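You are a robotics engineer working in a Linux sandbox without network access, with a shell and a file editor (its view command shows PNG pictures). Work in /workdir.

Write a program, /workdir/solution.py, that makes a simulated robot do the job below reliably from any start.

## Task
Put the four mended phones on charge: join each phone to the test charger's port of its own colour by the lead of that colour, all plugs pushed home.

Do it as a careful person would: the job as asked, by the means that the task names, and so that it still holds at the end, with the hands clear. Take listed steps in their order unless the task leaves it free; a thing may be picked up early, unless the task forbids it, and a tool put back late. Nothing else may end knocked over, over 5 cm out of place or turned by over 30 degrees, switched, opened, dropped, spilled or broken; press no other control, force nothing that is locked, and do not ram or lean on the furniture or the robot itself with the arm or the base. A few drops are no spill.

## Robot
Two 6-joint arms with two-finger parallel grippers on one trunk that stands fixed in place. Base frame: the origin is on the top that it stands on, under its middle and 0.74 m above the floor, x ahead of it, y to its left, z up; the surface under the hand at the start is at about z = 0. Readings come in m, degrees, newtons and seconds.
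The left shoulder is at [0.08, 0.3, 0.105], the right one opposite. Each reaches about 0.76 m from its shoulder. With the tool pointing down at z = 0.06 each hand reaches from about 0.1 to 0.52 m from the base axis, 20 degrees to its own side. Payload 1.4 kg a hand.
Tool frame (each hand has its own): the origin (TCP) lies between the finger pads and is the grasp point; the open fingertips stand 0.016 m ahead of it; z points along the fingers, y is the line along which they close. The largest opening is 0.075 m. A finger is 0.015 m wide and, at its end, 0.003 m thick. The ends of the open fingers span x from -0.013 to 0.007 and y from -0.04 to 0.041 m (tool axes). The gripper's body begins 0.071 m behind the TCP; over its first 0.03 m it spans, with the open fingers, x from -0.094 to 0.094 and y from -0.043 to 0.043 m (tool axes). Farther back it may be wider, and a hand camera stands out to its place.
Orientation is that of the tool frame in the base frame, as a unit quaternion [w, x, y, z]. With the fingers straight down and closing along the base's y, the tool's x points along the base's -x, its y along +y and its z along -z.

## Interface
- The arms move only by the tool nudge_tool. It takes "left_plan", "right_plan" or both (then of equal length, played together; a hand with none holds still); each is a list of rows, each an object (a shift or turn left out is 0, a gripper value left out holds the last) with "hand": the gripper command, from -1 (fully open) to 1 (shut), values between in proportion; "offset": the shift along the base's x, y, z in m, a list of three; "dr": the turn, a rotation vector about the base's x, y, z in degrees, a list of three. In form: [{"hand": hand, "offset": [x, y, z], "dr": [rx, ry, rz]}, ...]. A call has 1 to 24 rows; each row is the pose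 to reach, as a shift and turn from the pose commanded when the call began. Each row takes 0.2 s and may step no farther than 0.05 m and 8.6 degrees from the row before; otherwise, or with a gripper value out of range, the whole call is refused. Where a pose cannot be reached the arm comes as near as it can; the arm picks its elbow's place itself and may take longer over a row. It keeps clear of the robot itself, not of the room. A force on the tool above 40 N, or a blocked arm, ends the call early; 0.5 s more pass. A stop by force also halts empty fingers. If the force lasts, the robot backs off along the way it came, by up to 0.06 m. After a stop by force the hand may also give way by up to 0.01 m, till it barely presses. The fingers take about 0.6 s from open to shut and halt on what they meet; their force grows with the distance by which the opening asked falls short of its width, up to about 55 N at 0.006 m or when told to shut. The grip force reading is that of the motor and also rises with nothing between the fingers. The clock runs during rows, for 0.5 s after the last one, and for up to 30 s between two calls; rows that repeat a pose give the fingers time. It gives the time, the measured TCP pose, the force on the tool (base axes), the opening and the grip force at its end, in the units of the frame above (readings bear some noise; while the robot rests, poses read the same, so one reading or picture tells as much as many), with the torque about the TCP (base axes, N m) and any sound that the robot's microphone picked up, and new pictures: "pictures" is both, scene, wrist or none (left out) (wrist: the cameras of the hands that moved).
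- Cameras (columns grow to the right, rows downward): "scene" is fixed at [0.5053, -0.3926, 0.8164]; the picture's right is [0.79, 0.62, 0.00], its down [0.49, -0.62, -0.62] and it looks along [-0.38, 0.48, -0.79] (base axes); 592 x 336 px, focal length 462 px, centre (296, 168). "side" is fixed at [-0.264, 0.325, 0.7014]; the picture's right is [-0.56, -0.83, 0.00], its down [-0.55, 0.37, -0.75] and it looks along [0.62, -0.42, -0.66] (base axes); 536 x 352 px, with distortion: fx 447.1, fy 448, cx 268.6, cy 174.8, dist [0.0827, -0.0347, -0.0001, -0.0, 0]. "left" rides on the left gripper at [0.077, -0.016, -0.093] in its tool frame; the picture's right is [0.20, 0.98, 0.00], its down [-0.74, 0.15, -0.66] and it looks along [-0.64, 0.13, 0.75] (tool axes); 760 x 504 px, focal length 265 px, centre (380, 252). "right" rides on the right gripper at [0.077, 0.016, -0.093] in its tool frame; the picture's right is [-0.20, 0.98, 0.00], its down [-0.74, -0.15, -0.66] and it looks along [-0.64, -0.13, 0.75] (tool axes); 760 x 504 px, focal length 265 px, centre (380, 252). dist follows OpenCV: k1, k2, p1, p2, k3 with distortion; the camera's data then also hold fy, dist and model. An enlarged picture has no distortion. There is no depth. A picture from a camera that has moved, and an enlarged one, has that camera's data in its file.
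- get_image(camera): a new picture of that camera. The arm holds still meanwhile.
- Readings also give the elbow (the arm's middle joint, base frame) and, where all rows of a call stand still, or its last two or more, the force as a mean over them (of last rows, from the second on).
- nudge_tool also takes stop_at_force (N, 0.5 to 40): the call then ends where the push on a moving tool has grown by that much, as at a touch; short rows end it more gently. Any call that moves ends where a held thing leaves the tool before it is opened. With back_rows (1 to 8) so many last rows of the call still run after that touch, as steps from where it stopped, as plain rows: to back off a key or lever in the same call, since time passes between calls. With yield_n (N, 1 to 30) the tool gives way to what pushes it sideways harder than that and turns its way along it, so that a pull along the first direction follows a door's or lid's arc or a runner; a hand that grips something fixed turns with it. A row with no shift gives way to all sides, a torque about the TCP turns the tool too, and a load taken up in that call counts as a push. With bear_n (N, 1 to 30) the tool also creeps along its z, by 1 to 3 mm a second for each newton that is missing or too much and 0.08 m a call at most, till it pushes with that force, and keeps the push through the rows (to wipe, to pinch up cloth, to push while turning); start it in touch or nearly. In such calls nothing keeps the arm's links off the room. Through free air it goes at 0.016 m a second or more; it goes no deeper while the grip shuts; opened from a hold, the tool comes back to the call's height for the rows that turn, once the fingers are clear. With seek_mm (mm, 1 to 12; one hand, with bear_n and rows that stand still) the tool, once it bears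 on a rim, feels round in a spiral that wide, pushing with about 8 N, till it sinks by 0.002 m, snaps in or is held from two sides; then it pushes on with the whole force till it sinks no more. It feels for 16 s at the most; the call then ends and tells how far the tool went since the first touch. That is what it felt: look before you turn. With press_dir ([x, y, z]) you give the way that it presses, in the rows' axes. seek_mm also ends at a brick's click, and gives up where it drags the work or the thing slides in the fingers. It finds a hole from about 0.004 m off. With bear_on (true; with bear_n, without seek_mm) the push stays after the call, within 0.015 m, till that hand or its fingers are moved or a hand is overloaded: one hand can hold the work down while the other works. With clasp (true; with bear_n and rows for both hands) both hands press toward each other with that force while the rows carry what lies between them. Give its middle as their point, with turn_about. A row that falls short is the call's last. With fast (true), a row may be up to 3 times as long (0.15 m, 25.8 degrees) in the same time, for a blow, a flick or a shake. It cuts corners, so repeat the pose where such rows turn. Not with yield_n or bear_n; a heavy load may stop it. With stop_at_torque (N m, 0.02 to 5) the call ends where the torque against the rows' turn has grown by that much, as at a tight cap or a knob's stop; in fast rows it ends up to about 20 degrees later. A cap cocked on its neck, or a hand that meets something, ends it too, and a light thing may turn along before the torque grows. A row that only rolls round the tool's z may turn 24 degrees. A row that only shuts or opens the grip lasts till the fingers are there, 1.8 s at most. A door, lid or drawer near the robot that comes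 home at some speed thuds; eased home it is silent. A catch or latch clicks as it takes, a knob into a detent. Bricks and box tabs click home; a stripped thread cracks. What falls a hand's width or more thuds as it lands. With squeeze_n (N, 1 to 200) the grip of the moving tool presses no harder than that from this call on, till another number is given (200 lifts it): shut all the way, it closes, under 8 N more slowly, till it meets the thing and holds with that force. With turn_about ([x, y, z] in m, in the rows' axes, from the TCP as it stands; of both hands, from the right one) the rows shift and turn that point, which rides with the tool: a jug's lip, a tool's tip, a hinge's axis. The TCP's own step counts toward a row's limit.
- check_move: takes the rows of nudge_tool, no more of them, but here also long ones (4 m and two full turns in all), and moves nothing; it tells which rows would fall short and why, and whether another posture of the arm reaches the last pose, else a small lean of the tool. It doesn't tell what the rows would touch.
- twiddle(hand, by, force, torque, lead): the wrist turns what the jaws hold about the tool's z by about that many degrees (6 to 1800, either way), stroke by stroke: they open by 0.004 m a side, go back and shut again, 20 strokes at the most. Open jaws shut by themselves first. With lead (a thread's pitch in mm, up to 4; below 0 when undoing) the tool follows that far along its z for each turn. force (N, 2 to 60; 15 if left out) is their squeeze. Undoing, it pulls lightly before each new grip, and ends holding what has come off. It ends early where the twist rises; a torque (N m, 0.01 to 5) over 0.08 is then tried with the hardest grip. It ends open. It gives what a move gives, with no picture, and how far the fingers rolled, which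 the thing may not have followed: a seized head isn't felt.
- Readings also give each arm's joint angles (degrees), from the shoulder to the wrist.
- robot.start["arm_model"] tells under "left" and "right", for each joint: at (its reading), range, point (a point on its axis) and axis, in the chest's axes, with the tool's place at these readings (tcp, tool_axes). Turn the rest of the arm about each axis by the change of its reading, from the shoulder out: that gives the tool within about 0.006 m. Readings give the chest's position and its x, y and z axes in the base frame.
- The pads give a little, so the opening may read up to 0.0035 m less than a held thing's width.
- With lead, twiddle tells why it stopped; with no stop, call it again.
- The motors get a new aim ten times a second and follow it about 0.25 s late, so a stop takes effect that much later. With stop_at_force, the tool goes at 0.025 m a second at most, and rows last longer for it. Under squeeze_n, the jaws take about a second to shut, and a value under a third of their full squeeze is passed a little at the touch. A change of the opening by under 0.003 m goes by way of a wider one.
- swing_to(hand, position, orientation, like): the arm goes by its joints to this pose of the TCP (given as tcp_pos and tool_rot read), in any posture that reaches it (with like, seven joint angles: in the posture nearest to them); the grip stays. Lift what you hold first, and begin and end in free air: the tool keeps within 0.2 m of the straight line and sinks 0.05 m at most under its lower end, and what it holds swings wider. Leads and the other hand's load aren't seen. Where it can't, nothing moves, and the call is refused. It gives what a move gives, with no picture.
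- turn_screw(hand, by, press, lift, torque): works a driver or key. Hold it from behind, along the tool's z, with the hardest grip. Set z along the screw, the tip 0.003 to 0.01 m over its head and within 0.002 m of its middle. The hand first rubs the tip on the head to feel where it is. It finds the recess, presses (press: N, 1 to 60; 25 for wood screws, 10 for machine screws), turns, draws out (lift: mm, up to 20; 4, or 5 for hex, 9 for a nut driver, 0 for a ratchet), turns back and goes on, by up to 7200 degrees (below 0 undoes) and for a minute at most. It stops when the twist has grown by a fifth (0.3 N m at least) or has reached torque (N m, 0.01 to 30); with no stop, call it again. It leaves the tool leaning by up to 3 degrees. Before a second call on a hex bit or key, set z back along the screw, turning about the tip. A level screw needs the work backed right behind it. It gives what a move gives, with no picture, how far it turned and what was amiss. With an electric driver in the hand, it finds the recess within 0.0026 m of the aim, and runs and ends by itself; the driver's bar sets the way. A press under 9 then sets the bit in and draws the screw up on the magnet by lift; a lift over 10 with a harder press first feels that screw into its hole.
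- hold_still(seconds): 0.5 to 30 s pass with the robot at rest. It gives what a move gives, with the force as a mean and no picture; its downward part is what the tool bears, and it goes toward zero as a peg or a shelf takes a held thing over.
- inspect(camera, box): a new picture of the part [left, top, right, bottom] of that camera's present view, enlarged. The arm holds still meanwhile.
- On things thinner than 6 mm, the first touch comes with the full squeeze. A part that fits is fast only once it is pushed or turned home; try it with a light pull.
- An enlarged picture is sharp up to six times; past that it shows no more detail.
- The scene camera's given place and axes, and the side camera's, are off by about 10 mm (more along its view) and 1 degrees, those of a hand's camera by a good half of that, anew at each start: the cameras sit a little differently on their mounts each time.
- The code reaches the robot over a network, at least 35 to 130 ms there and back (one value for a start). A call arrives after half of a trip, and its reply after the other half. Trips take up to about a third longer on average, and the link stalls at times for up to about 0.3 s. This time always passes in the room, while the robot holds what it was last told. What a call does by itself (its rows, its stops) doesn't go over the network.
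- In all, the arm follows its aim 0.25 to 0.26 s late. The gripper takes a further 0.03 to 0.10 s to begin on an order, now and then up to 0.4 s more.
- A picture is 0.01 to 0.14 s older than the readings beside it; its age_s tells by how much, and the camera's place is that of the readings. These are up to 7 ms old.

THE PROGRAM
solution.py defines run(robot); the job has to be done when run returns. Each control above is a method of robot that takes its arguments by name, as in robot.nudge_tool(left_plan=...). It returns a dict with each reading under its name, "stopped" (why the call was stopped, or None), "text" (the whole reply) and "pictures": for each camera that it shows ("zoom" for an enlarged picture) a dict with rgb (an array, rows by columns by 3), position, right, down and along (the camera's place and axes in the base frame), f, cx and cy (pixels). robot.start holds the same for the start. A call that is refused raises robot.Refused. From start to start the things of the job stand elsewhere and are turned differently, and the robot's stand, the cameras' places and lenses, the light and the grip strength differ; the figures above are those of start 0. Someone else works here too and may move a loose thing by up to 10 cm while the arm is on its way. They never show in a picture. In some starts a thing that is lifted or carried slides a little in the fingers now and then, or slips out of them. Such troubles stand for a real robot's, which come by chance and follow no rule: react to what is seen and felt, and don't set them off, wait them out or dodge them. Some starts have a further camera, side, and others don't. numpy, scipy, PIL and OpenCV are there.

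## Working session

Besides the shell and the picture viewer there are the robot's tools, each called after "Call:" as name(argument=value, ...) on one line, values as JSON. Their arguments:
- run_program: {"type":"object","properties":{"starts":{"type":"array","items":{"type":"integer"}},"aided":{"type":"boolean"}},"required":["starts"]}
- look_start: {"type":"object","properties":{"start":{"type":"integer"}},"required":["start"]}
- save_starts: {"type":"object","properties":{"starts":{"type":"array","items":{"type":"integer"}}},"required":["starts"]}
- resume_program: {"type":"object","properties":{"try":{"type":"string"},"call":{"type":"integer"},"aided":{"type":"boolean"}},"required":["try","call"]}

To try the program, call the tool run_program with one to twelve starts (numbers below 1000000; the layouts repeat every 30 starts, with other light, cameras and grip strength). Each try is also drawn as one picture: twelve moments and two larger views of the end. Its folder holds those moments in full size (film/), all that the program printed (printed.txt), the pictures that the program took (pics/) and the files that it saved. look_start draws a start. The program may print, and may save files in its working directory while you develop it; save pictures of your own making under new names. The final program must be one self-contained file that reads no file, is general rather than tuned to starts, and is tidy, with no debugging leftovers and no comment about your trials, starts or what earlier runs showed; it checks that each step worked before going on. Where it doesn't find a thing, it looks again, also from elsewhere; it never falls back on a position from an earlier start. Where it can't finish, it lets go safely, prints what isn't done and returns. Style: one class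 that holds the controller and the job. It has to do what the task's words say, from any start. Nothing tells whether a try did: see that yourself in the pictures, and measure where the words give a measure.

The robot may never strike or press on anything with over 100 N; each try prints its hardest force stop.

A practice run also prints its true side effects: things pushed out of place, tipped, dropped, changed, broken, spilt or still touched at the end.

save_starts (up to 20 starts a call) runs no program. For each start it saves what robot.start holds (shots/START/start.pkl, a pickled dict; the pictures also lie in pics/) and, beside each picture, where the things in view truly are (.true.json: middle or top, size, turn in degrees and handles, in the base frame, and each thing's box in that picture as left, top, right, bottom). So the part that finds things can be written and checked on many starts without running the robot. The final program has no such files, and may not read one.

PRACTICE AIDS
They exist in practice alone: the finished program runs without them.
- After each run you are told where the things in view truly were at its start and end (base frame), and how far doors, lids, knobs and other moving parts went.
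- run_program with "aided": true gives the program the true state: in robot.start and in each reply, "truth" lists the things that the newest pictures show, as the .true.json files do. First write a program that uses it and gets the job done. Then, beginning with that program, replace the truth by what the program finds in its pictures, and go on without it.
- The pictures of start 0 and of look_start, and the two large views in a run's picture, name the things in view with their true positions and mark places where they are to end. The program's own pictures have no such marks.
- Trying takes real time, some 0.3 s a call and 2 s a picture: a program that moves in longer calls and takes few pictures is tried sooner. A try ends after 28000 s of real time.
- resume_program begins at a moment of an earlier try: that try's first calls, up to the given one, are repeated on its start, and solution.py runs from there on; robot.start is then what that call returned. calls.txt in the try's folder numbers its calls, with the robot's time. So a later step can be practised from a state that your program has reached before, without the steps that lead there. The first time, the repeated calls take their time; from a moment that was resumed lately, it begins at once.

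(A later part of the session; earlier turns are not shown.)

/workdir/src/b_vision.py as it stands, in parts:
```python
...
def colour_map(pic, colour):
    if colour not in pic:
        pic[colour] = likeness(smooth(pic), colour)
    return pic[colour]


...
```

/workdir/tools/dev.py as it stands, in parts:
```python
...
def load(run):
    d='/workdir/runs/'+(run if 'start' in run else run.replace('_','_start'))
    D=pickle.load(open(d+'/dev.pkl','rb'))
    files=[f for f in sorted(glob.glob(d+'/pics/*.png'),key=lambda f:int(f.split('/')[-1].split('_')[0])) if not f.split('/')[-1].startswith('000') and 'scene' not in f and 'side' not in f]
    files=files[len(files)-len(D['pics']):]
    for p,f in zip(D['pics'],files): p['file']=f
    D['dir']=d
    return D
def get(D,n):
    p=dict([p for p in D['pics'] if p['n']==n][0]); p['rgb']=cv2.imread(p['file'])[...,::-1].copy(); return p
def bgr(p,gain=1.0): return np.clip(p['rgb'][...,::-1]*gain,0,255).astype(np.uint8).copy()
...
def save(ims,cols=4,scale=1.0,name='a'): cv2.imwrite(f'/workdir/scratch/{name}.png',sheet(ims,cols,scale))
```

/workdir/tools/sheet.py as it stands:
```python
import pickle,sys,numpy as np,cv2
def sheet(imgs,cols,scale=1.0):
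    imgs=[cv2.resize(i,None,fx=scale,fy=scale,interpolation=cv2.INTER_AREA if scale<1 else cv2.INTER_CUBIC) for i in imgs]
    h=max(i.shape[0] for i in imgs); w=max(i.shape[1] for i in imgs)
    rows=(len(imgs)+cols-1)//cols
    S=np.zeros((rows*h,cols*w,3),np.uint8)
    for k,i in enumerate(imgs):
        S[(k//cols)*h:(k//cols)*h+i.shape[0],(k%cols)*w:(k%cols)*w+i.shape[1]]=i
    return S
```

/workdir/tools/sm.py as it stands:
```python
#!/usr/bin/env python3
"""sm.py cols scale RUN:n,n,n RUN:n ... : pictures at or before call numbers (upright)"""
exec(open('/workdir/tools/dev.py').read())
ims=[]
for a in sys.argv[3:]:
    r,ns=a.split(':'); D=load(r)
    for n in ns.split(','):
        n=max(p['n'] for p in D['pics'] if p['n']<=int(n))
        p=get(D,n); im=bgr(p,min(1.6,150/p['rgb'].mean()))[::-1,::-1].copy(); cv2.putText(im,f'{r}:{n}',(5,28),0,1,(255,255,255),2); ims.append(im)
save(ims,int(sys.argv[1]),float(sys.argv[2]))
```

View /workdir/scratch/a.png

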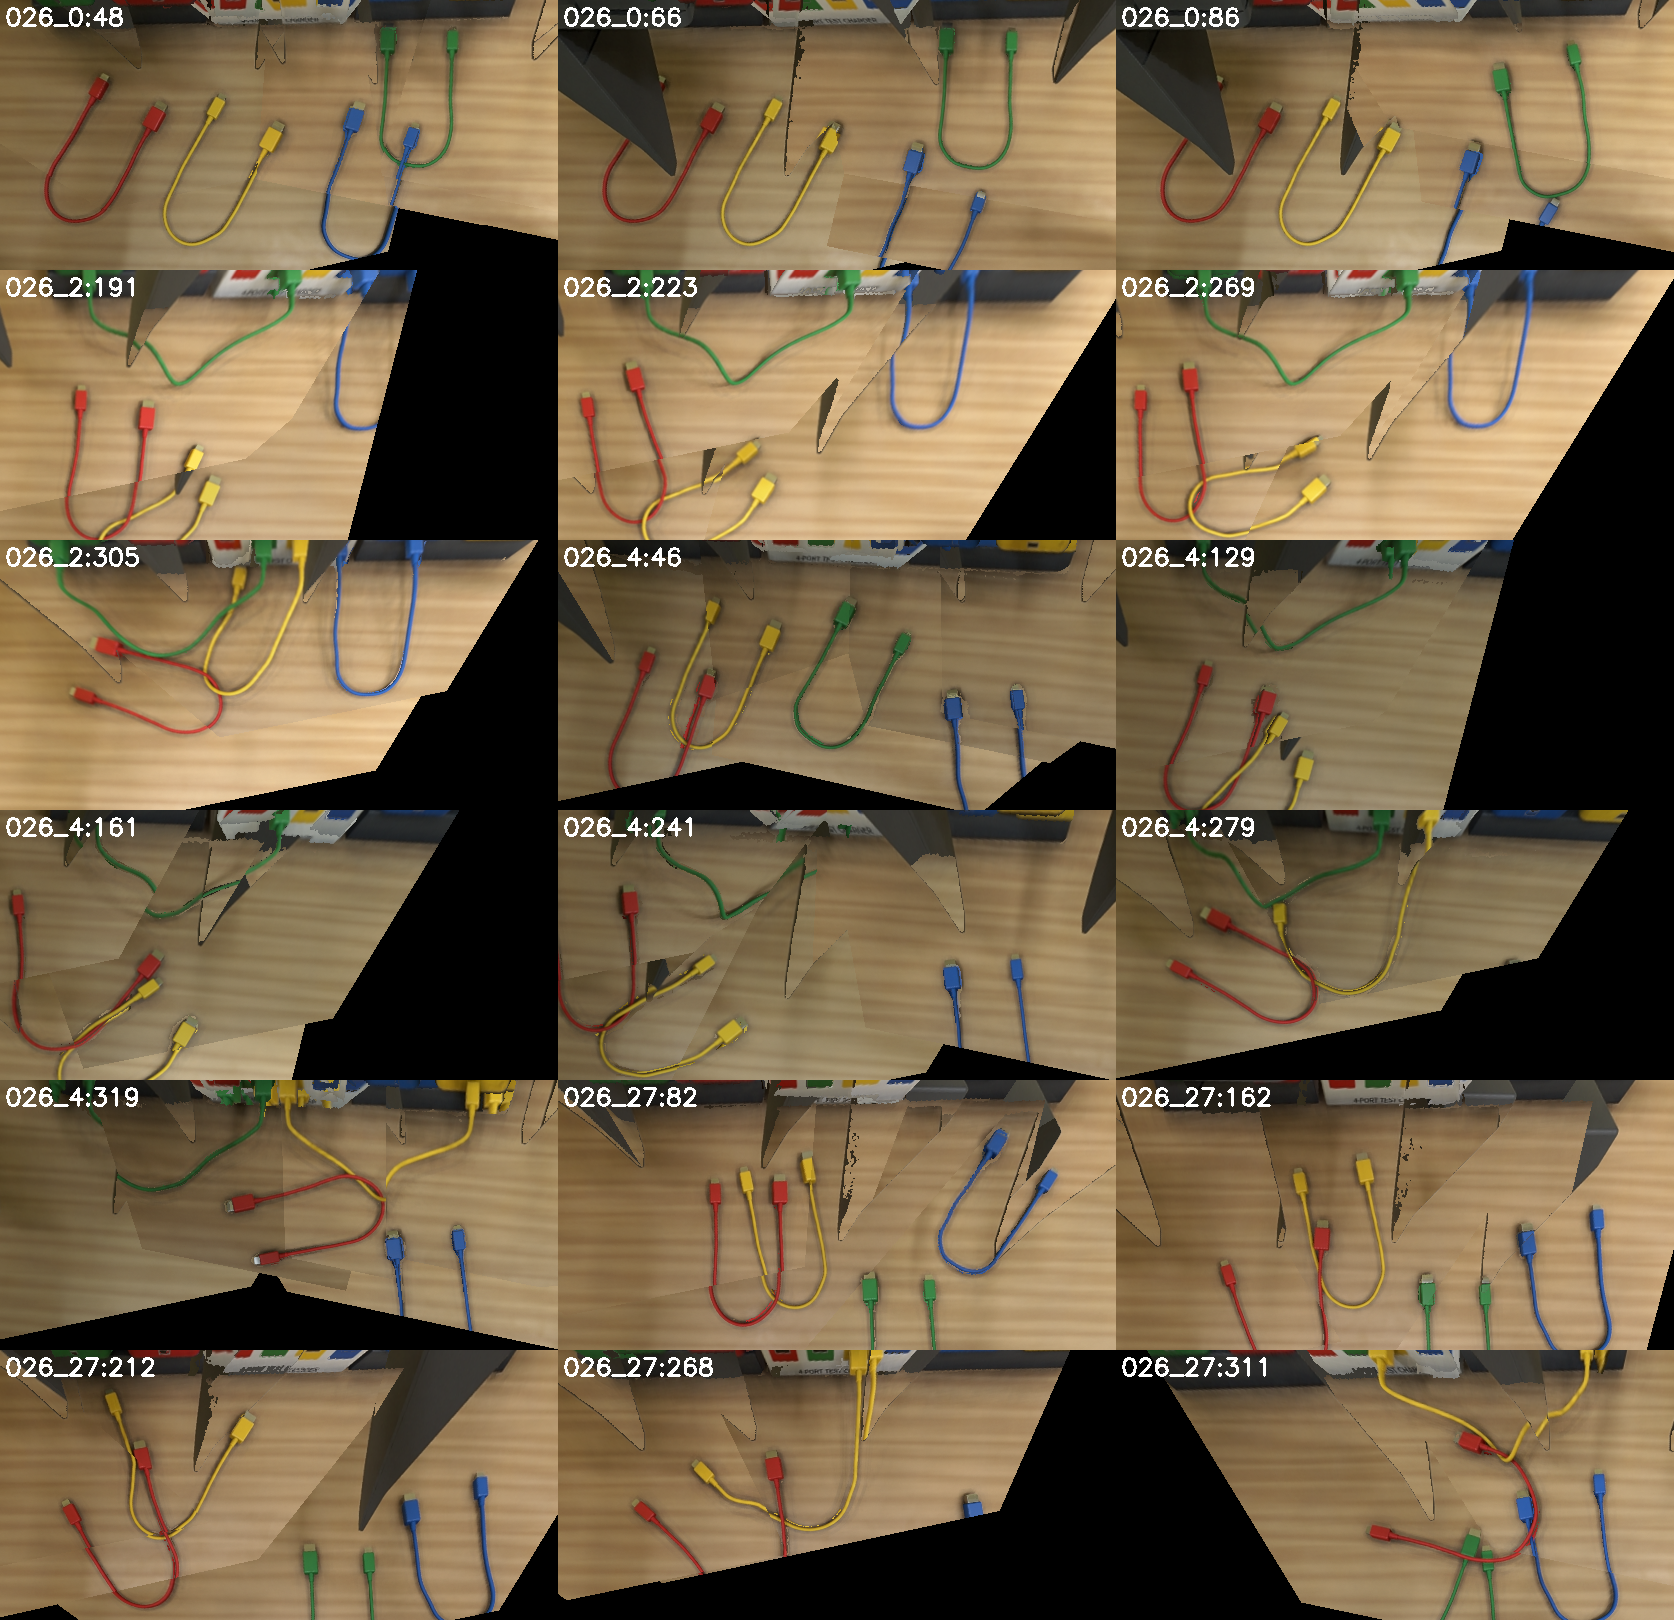

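```bash
cd /workdir && SC=900 python3 tools/ov.py 3 1.0 026_3:44,96 026_10:46,82,134 026_17:46 026_21:44 026_26:46,81,129 026_13:46,233 && cp scratch/a.png scratch/b.png; for s in 3 10 17 21 26 2; do echo $s $(grep -B3 -m1 MOVE runs/026_start$s/log.txt | grep crossings | tail -1 | cut -c1-250) $(grep crossings runs/026_start$s/log.txt | awk -F'[|]|]' '$2<47' | tail -1| cut -c1-250); done; ls runs/026_start13/film
```

```text
3 [64|44] crossings [('yellow', 'green', [275.0, 29.0]), ('yellow', 'green', [274.0, 29.0]), ('yellow', 'green', [217.0, 78.0]), ('yellow', 'green', [271.0, 112.0])]
10 [72|46] crossings [('yellow', 'green', [265.0, -7.0]), ('green', 'yellow', [237.0, 11.0])]
17 [72|46] crossings [('red', 'yellow', [163.0, 251.0]), ('red', 'yellow', [246.0, 260.0])]
21 [68|44] crossings [('green', 'yellow', [320.0, 8.0]), ('green', 'yellow', [256.0, 50.0])]
26 [68|46] crossings [('yellow', 'green', [219.0, 18.0]), ('green', 'yellow', [286.0, 20.0])]
2 [78|46] crossings [('green', 'blue', [294.0, -134.0]), ('yellow', 'red', [244.0, 169.0]), ('red', 'yellow', [267.0, 160.0])]
00_0s.png
01_24s.png
02_48s.png
03_78s.png
04_106s.png
05_135s.png
06_162s.png
07_207s.png
08_257s.png
09_325s.png
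10_381s.png
11_468s.png
```

View /workdir/scratch/b.png

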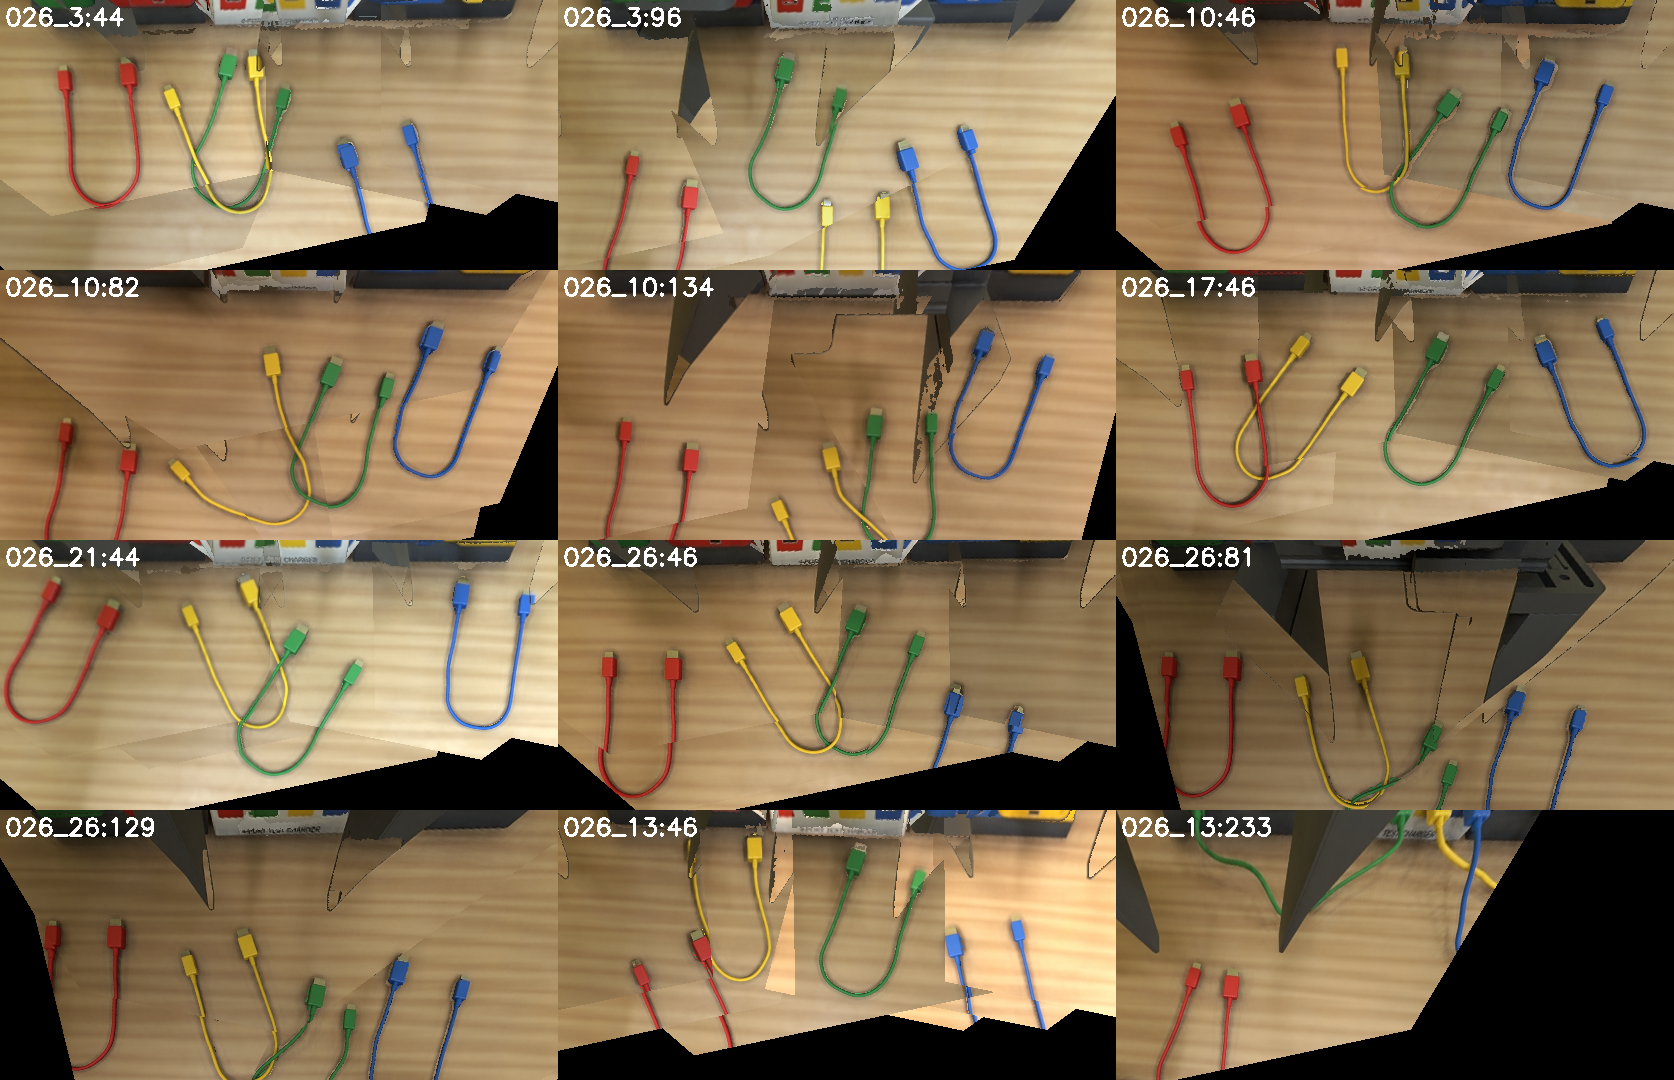

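View /workdir/runs/026_start13/film/11_468s.png

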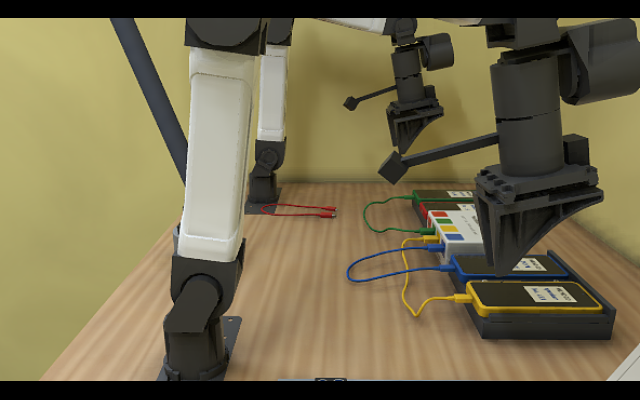

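```bash
cd /workdir && sed -n '/|387\] MOVE/,/|413\]/p' runs/026_start4/log.txt | grep -vE "sees|crossings" | cut -c1-200 | head -24; sed -n '/|294\] MOVE/,/|355\]/p' runs/026_start3/log.txt | grep -E "held|TROU|close|down|MOVE" | cut -c1-200 | head -30; python3 tools/sm.py 4 0.55 026_4:389,391,393,395 026_3:304,335,337,338
```

```text
[767|387] MOVE right ('blue', 'wide') [ 262.52 -132.25    4.05] [0. 0. 9.] -> False
[770|389]   close 0.93 (np.float64(0.94), '[ 265.83 -131.75    5.78] [-0.02 -1.98  7.41]') 0.94
[773|391]   close 0.71 (np.float64(0.33), '[ 254.52 -133.61    2.97] [-11.99  -2.87   6.45]') 0.33 0.28 0.39
[773|391]   down [ 9.65 -0.43  3.  ] [-10.16  -0.48   1.39] [-0.3   0.43 -0.51]
[778|393]   close 0.5 (np.float64(0.35), '[ 250.84 -134.03    1.91] [-0.91 -2.45  6.03]') 0.35 0.30 0.33
[778|393]   down [ 2.72 -0.42  4.2 ] [-4.3  -0.44 -2.64] [-0.18  0.19 -0.53]
[783|395]   close 0.48 (np.float64(0.33), '[ 241.48 -134.93    5.89] [-0.94 -2.    5.36]') 0.35 0.33 0.33
[783|395] TROUBLE the plug is not where it was
[783|395] MARK m17 395
[789|397] PLAN ['blue'] []
[789|397] MOVE right ('blue', 'wide') [ 263.57 -134.76    4.05] [0. 0. 9.] -> False
[792|399]   close 0.94 (np.float64(0.95), '[ 266.46 -131.92    5.55] [ 0.02 -2.7   7.44]') 0.95
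[796|401]   close 0.75 (np.float64(0.39), '[ 255.06 -133.43    4.51] [-14.41  -3.72   6.84]') 0.39 0.29 0.36
[796|401]   down [11.37 -0.87  1.58] [-11.1   -0.91   3.4 ] [-0.15  0.4  -0.05]
[800|403]   close 0.5 (np.float64(0.34), '[ 252.13 -133.89    2.02] [-0.77 -3.15  6.59]') 0.34 0.27 0.33
[800|403] TROUBLE the plug is not where it was
[800|403] MARK m18 403
[805|405] PLAN ['blue'] []
[805|405] MOVE right ('blue', 'wide') [ 263.94 -133.97    4.05] [0. 0. 9.] -> False
[808|407]   close 0.94 (np.float64(0.95), '[ 266.12 -131.78    5.5 ] [ 0.16 -2.7   7.53]') 0.95
[812|409]   close 0.72 (np.float64(0.34), '[ 256.31 -133.28    2.42] [-11.49  -3.65   6.26]') 0.34 0.27 0.38
[812|409]   down [ 9.17 -0.31  3.64] [-9.97 -0.28  0.61] [-0.09  0.39 -0.68]
[816|411]   close 0.53 (np.float64(0.34), '[ 251.31 -133.93    1.77] [-1.18 -3.27  6.06]') 0.34 0.26 0.33
[816|411]   down [ 5.1  -0.26  4.24] [-6.46 -0.22 -1.68] [ 0.01  0.15 -0.45]
[561|294] MOVE right ('blue', 'wide') [254.32 -98.6    4.05] [  0.   0. -27.] -> False
[565|296]   close 0.93 (np.float64(0.95), '[256.56 -98.75   7.42] [ -1.45  -1.28 -29.13]') 0.95
[568|298]   close 0.92 (np.float64(0.7), '[254.74 -97.73   7.69] [ -2.07   0.57 -30.7 ]') 0.78 0.70
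[568|298]   down [ 2.26 -2.16  0.32] [-1.71 -2.14  0.55] [-0.3  -1.47 -1.56]
[581|304]   held (np.float64(0.32), np.float64(2.7), '[ 1.32 -0.06  2.35] [-0.   -1.59  0.01]')
[581|304] TROUBLE the plug has slipped in the fingers
[593|310] MOVE right ('blue', 'wide') [ 256.33 -103.9     4.05] [  0.   0. -27.] -> False
[597|312]   close 0.93 (np.float64(0.72), '[ 257.14 -102.38    7.2 ] [ -0.85  -1.62 -22.46]') 0.72
[600|314]   close 0.91 (np.float64(0.86), '[ 256.56 -101.5     7.37] [ -1.46   0.05 -23.3 ]') 0.92 0.86
[600|314]   down [ 1.19 -2.09  0.28] [-0.71 -2.06  0.14] [-0.13 -1.49 -0.9 ]
[613|320]   held (np.float64(0.32), np.float64(2.5), '[ 1.63 -0.04  1.92] [-0.07 -0.39  0.04]')
[638|333] MOVE right ('blue', 'narrow') [ 274.63 -185.17    3.5 ] [  0.   0. -72.] -> False
[643|335]   close 0.94 (np.float64(0.92), '[ 271.85 -185.1     6.87] [ -2.99  -0.28 -75.69]') 0.92
[647|337]   close 0.91 (np.float64(0.69), '[ 272.22 -183.22    6.93] [ -1.49  -0.07 -75.16]') 0.67 0.69
[647|337]   down [ 2.71 -1.68  0.13] [-2.11 -1.48  0.93] [ 0.68 -1.23  0.33]
[649|338] TROUBLE the right arm cannot reach
[662|344] MOVE right ('blue', 'narrow') [ 277.13 -186.29    3.5 ] [  0.   0. -72.] -> False
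[667|346]   close 0.94 (np.float64(0.91), '[ 274.29 -186.52    6.94] [ -2.95  -0.22 -75.25]') 0.91
[670|348]   close 0.9 (np.float64(0.68), '[ 274.33 -184.9     7.18] [ -1.6    0.15 -74.62]') 0.72 0.68
[670|348]   down [ 2.35 -1.43  0.2 ] [-1.91 -1.31  0.74] [ 0.5  -0.96  0.49]
[672|349] TROUBLE the right arm cannot reach
```

View /workdir/scratch/a.png

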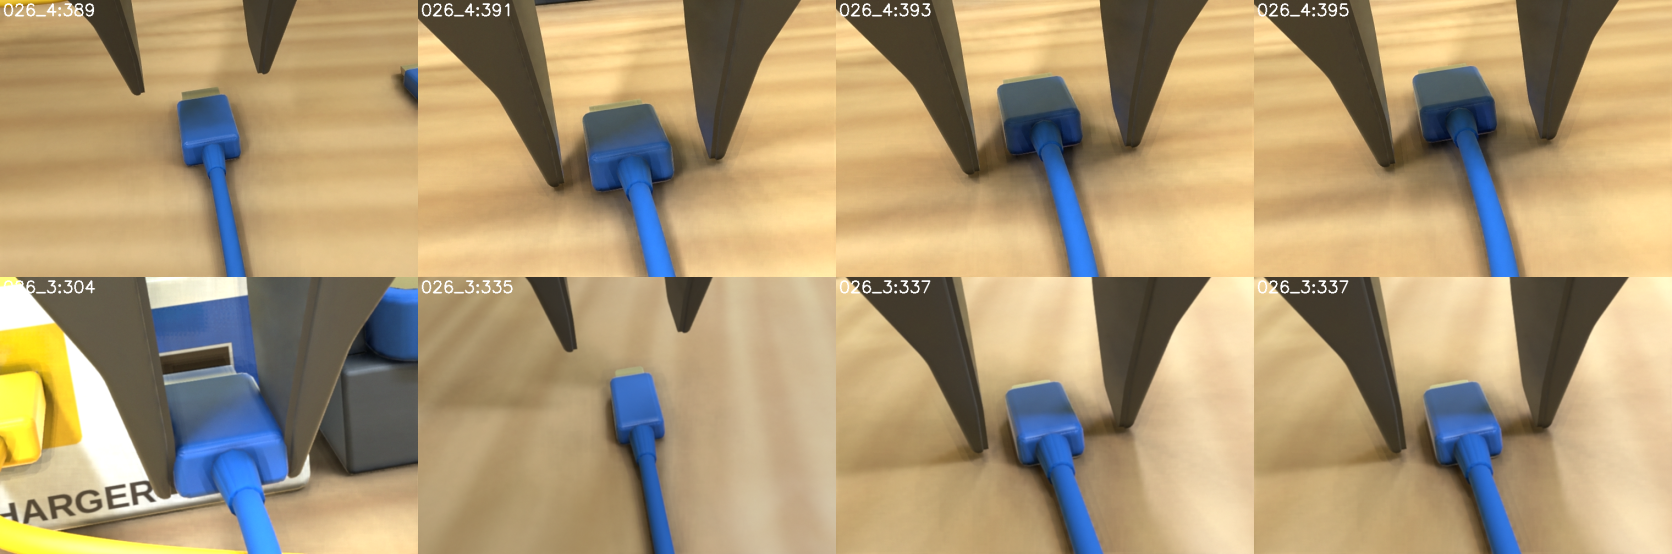

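```bash
cd /workdir && cat > scratch/bl1.py <<'EOF'
exec(open('/workdir/tools/dev.py').read())
ims=[]
for r,n in (('026_4',391),('026_4',395),('026_3',304),('024_1',170),('024_1',156+10),('026_3',337)):
    D=load(r); n=max(p['n'] for p in D['pics'] if p['n']<=n); p=get(D,n); m=colour_map(p,'blue')
    h,w=m.shape; im=bgr(p)
    lv=np.digitize(m,[-0.3,-0.2,-0.1,0.03,0.18,0.33,0.5]).astype(np.uint8)*36
    ims+=[im[::-1,::-1][60:440,190:570].copy(),cv2.applyColorMap(lv,cv2.COLORMAP_JET)[::-1,::-1][60:440,190:570].copy()]
save(ims,6,0.7)
EOF
python3 scratch/bl1.py; cat scratch/ds.py scratch/f3.py | head -70
```

```text
exec(open('/workdir/tools/dev.py').read())
import re
def dataset(runs):
    out=[]
    for r in runs:
        D=load(r); name=None; lines=open(D['dir']+'/log.txt').read().split('\n')
        for i,l in enumerate(lines):
            w=l.split()
            if len(w)<2: continue
            if w[1]=='MOVE': name=(w[3][2:-2],w[4][1:-2]); hand=w[2]; v=[[float(x) for x in g.split()] for g in re.findall(r'\[([^\]|]*)\]',l.split(']',1)[1])]; last=level(np.array(v[0])/1e3,np.radians(v[1][2])); k=0
            if w[1]=='close' and name:
                n=int(w[0].strip('[]').split('|')[1])
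                v=[[float(x) for x in g.split()] for g in re.findall(r'\[([^\]|]*)\]',l.split(']',1)[1])]
                out.append(dict(run=r,n=n,name=name,hand=hand,guess=last,down=k>0,D=D)); k+=1
                if v: last=unrolled(frame(np.array(v[0])/1e3,rot(np.radians(v[1]))))
    return out
def tipoff(pic,plug,kind):
    tool=pic['pose']@inv(pic['mount']); return (apply(inv(unrolled(plug))@tool,TIP)-apply(grip_pose(kind),TIP))*1e3
exec(open('/workdir/scratch/ds.py').read())
S=[s for s in dataset(['023_0','023_1','023_2','023_6']) if s['down'] and not (s['run']=='023_0' and s['n']>275)]
print(len(S)); res={}
t=time.time()
for s in S:
    pic=get(s['D'],s['n']); colour,kind=s['name']
    guess, cover = inv(pic["pose"]) @ s['guess'], other_colours(pic, colour)
    turns = [guess[:3, :3] @ rot([0, 0, yaw]) for yaw in np.radians(np.arange(-16, 17, 4))]
    score, _, pose = match_plug(pic, colour, guess[:3, 3], turns, [kind], 0.008, cover)
    fit=fit_plug(pic, colour, kind, pose, [0.005, 0.005, 0.003, 3, 1, 8], hidden=cover)
    res.setdefault((s['run'],s['hand']),[]).append(f"{s['n']}{colour[0]}{kind[0]}:{tipoff(pic,pic['pose']@fit['pose'],kind)[2]:.1f}/{fit['share']*100:.0f}" if fit else 'none')
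for k,v in res.items(): print(k,*v)
print(time.time()-t)
```

View /workdir/scratch/a.png

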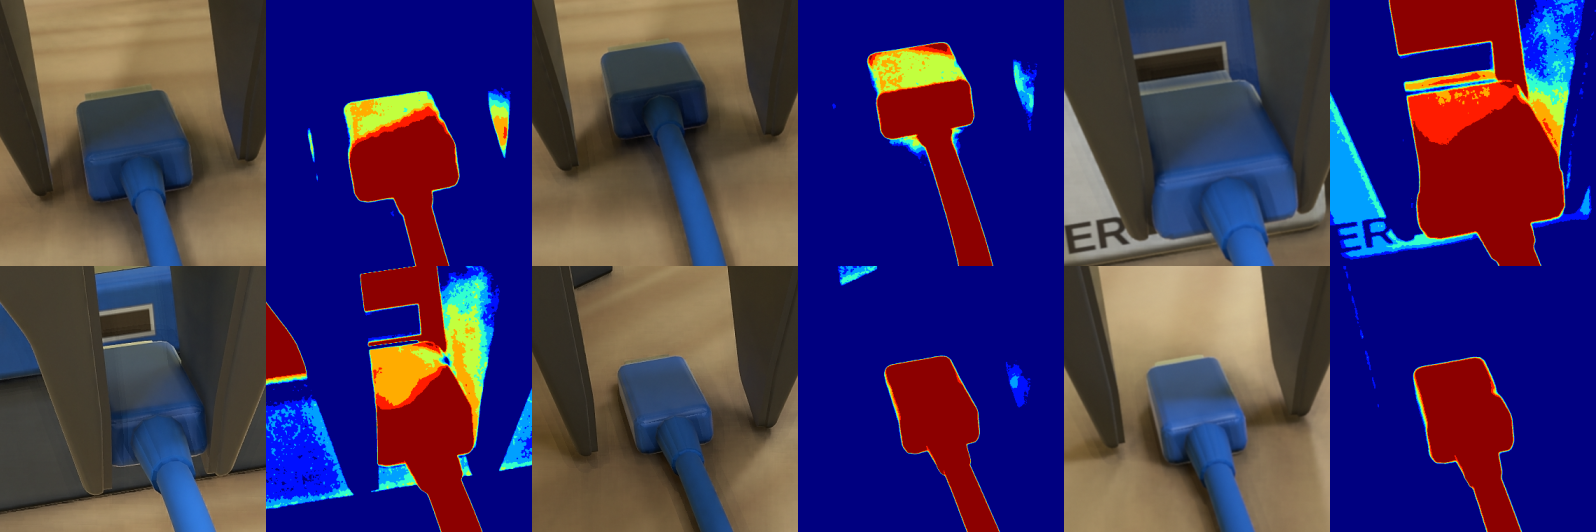

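```bash
cd /workdir && wc -l src/*.py && cat mk.sh && cat src/a_geom.py src/a_plan.py
```

```text
  163 src/a_geom.py
   35 src/a_plan.py
  385 src/b_vision.py
  351 src/c_arm.py
  309 src/d_job.py
  236 src/e_plan.py
   53 src/z_dev.py
 1532 total
#!/bin/bash
cd /workdir; cat src/[a-y]_*.py src/z_dev.py "$@" > solution.py; python3 -m py_compile solution.py; date
"""Put four phones on charge: each lead joins the phone and the charger port of its own colour.

The hand cameras find the ports and the plugs. Each plug is picked up, measured in the hand,
lined up with its port by sight, pushed home and checked.
"""
from collections import Counter
from contextlib import suppress
from itertools import combinations, permutations, product

import cv2
import numpy as np
from scipy.ndimage import map_coordinates
from scipy.optimize import least_squares
from scipy.spatial.distance import cdist

HANDS = ("left", "right")
COLOURS = ("red", "green", "yellow", "blue")
KINDS = ("wide", "narrow")

# Sizes of the parts, m. A plug's frame lies in the middle of its body, x towards its metal tip.
BODY = {"wide": np.array([0.0230, 0.0158, 0.0081]), "narrow": np.array([0.0210, 0.0120, 0.0070])}
BODY_RADIUS = 0.002
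SHELL = {"wide": 0.009, "narrow": 0.007}
SLOT = {"wide": np.array([0.01395, 0.00635]), "narrow": np.array([0.01025, 0.0044])}  # mid-rim
RIM = 0.00067
PORT_HEIGHT = 0.031
CABLE_LENGTH = 0.28
TETHER = 0.195  # farther apart than this, one plug tows the other
SIDING = 0.195  # so far from the ports a loose plug is clear of every lead that is plugged in

# The hand. TIP is the rear corner of the finger ends in the tool frame.
TIP = np.array([0.0047, 0.0, 0.0185])
TIP_INSET = 0.0017
FULL_OPENING = 0.075
TILT = 25.0
GRIP_DEPTH = 0.005  # from the rear of a plug's body to TIP
CARRY_HEIGHT = 0.064  # of the TCP with a plug in the fingers
TRAVEL_HEIGHT = 0.082
LEAN_BACK = np.radians(-24)  # of the upper arm, before it meets the trunk
JOINTS = [0, 1, 3, 4, 5, 6]
DEADBAND = np.radians([0.45, 1.2, 1.0, 0.7, 0.85, 0.65])
STIFFNESS = np.array([80.0, 80.0, 80.0, 10.0, 10.0, 10.0])  # N m / rad
CORNERS = np.array([[a, b, c] for a in (-1, 1) for b in (-1, 1) for c in (-1, 1)], float)
TABLE = np.stack(np.meshgrid(np.arange(0.05, 0.50, 0.001), np.arange(-0.50, 0.55, 0.001), 0.004), -1)[:, :, 0]


# ---------------------------------------------------------------- geometry

def rot(vector):
    return cv2.Rodrigues(np.asarray(vector, float))[0]


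def rotvec(matrix):
    skew = np.array([matrix[2, 1] - matrix[1, 2], matrix[0, 2] - matrix[2, 0], matrix[1, 0] - matrix[0, 1]]) / 2
    sine, cosine = np.linalg.norm(skew), (np.trace(matrix) - 1) / 2
    if sine < 1e-6:
        return skew if cosine > 0 else cv2.Rodrigues(np.ascontiguousarray(matrix))[0].ravel()
    return skew / sine * np.arctan2(sine, cosine)


def frame(position=(0, 0, 0), axes=np.eye(3)):
    pose = np.eye(4)
    pose[:3, :3], pose[:3, 3] = axes, position
    return pose


def inv(pose):
    return frame(-pose[:3, :3].T @ pose[:3, 3], pose[:3, :3].T)


def apply(pose, points):
    return np.asarray(points) @ pose[:3, :3].T + pose[:3, 3]


def unit(vectors):
    return vectors / (np.linalg.norm(vectors, axis=-1, keepdims=True) + 1e-12)


def square_up(matrix):
    u, _, vt = np.linalg.svd(matrix)
    return u @ vt


def quaternion_matrix(quaternion):
    w, v = quaternion[0], np.array(quaternion[1:], float)
    return rot(unit(v) * 2 * np.arctan2(np.linalg.norm(v), w))


def heading(pose):
    return np.arctan2(pose[1, 0], pose[0, 0])


def level(position, yaw):
    return frame(position, rot([0, 0, yaw]))


def hand_axes(yaw, tilt):
    """Tool axes with the camera looking along yaw (rad) and the fingers leaning ahead by tilt (deg)."""
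    return rot([0, 0, yaw]) @ rot([0, -np.radians(tilt), 0]) @ np.diag([-1.0, 1.0, -1.0])


def pitch(pose):
    return -np.arcsin(pose[2, 0])


def unrolled(pose):
    return frame(pose[:3, 3], rot([0, 0, heading(pose)]) @ rot([0, pitch(pose), 0]))


def raised(pose, height):
    """The pose, lifted to at least this height."""
    return frame([0, 0, max(0.0, height - pose[2, 3])]) @ pose


def grip_pose(kind, tilt=TILT):
    """The tool in the frame of a plug that it grips."""
    axes = hand_axes(0, tilt)
    return frame(np.array([GRIP_DEPTH - BODY[kind][0] / 2, 0, -BODY[kind][2] / 2]) - axes @ TIP, axes)


def nose_of(kind):
    """The end of a plug's metal tip, in the plug's frame."""
    return frame([BODY[kind][0] / 2 + SHELL[kind], 0, 0])


def between(a, b, share):
    turn = rot(rotvec(b[:3, :3] @ a[:3, :3].T) * share)
    return frame(a[:3, 3] + (b[:3, 3] - a[:3, 3]) * share, turn @ a[:3, :3])


def gap(a, b):
    """Distance (m) and angle (deg) between two poses."""
    return np.linalg.norm(a[:3, 3] - b[:3, 3]), np.degrees(np.linalg.norm(rotvec(a[:3, :3] @ b[:3, :3].T)))


def forward(chain, q, jacobian=False):
    """Tool pose at joint angles q, and on request its Jacobian."""
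    turn, shift, axes, points = np.eye(3), np.zeros(3), [], []
    for axis, point, angle in zip(chain["axes"], chain["points"], q - chain["home"]):
        axes.append(turn @ axis)
        points.append(turn @ point + shift)
        step = rot(axis * angle)
        shift = shift + turn @ (point - step @ point)
        turn = turn @ step
    pose = frame(shift, turn) @ chain["tool"]
    if not jacobian:
        return pose
    axes = np.array(axes)
    return pose, np.vstack([np.cross(axes, pose[:3, 3] - np.array(points)).T, axes.T])


def inverse(chain, pose, q):
    """Joint angles near q that reach the pose, or None."""
    q = np.array(q, float)
    for _ in range(40):
        now, jac = forward(chain, q, True)
        error = np.r_[pose[:3, 3] - now[:3, 3], rotvec(pose[:3, :3] @ now[:3, :3].T)]
        if np.abs(error).max() < 1e-6:
            return q
        step = np.linalg.solve(jac.T @ jac + 1e-7 * np.eye(6), jac.T @ error)
        q += step * min(1.0, 0.4 / np.abs(step).max())
    return None


# ---------------------------------------------------------------- the leads on the table

def partner_of(name):
    return name[0], KINDS[name[1] == "wide"]


def lead_shape(first, second):
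    """Plan view of a lead between two plug poses: points from the middle of one plug to that of the other."""
    ends = [pose[:2, 3] - 0.02 * pose[:2, 0] for pose in (first, second)]
    t, reach = np.linspace(0, 1, 36)[:, None], np.arange(0.02, 0.25, 0.005)[:, None, None]
    curves = ((1 - t) ** 3 * ends[0] + 3 * t * (1 - t) ** 2 * (ends[0] - reach * first[:2, 0])
              + 3 * t ** 2 * (1 - t) * (ends[1] - reach * second[:2, 0]) + t ** 3 * ends[1])
    lengths = np.linalg.norm(np.diff(curves, axis=1), axis=2).sum(1)
    return np.vstack([first[:2, 3], curves[np.abs(lengths - CABLE_LENGTH).argmin()], second[:2, 3]])


def outside(plug, shape):
    """How far a plug lies outside the loop of a lead, m; below 0 inside."""
    return -cv2.pointPolygonTest(shape.astype(np.float32), tuple(plug[:2, 3]), True)


def room_round(plug, points, along=(-0.014, -0.006, 0.002)):
    """Distance from places on a plug's axis, by default where the fingers come down, to the nearest of some points."""
    axis = plug[:2, 3] + np.array(along)[:, None] * plug[:2, 0]
    return np.linalg.norm(axis[:, None] - points, axis=2).min(initial=1.0)


def towed(plug, partner, side):
    """About where a loose plug ends up when its partner, on whose given side it lies, is taken to a pose."""
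    offset = apply(inv(partner), plug[:3, 3])
    offset[1] = side * max(side * offset[1], 0.09)
    offset[0] += 0.04
    offset[:2] *= min(1.0, TETHER / np.linalg.norm(offset[:2]))
    return level(apply(partner, offset), heading(partner) + side * 0.6)
```

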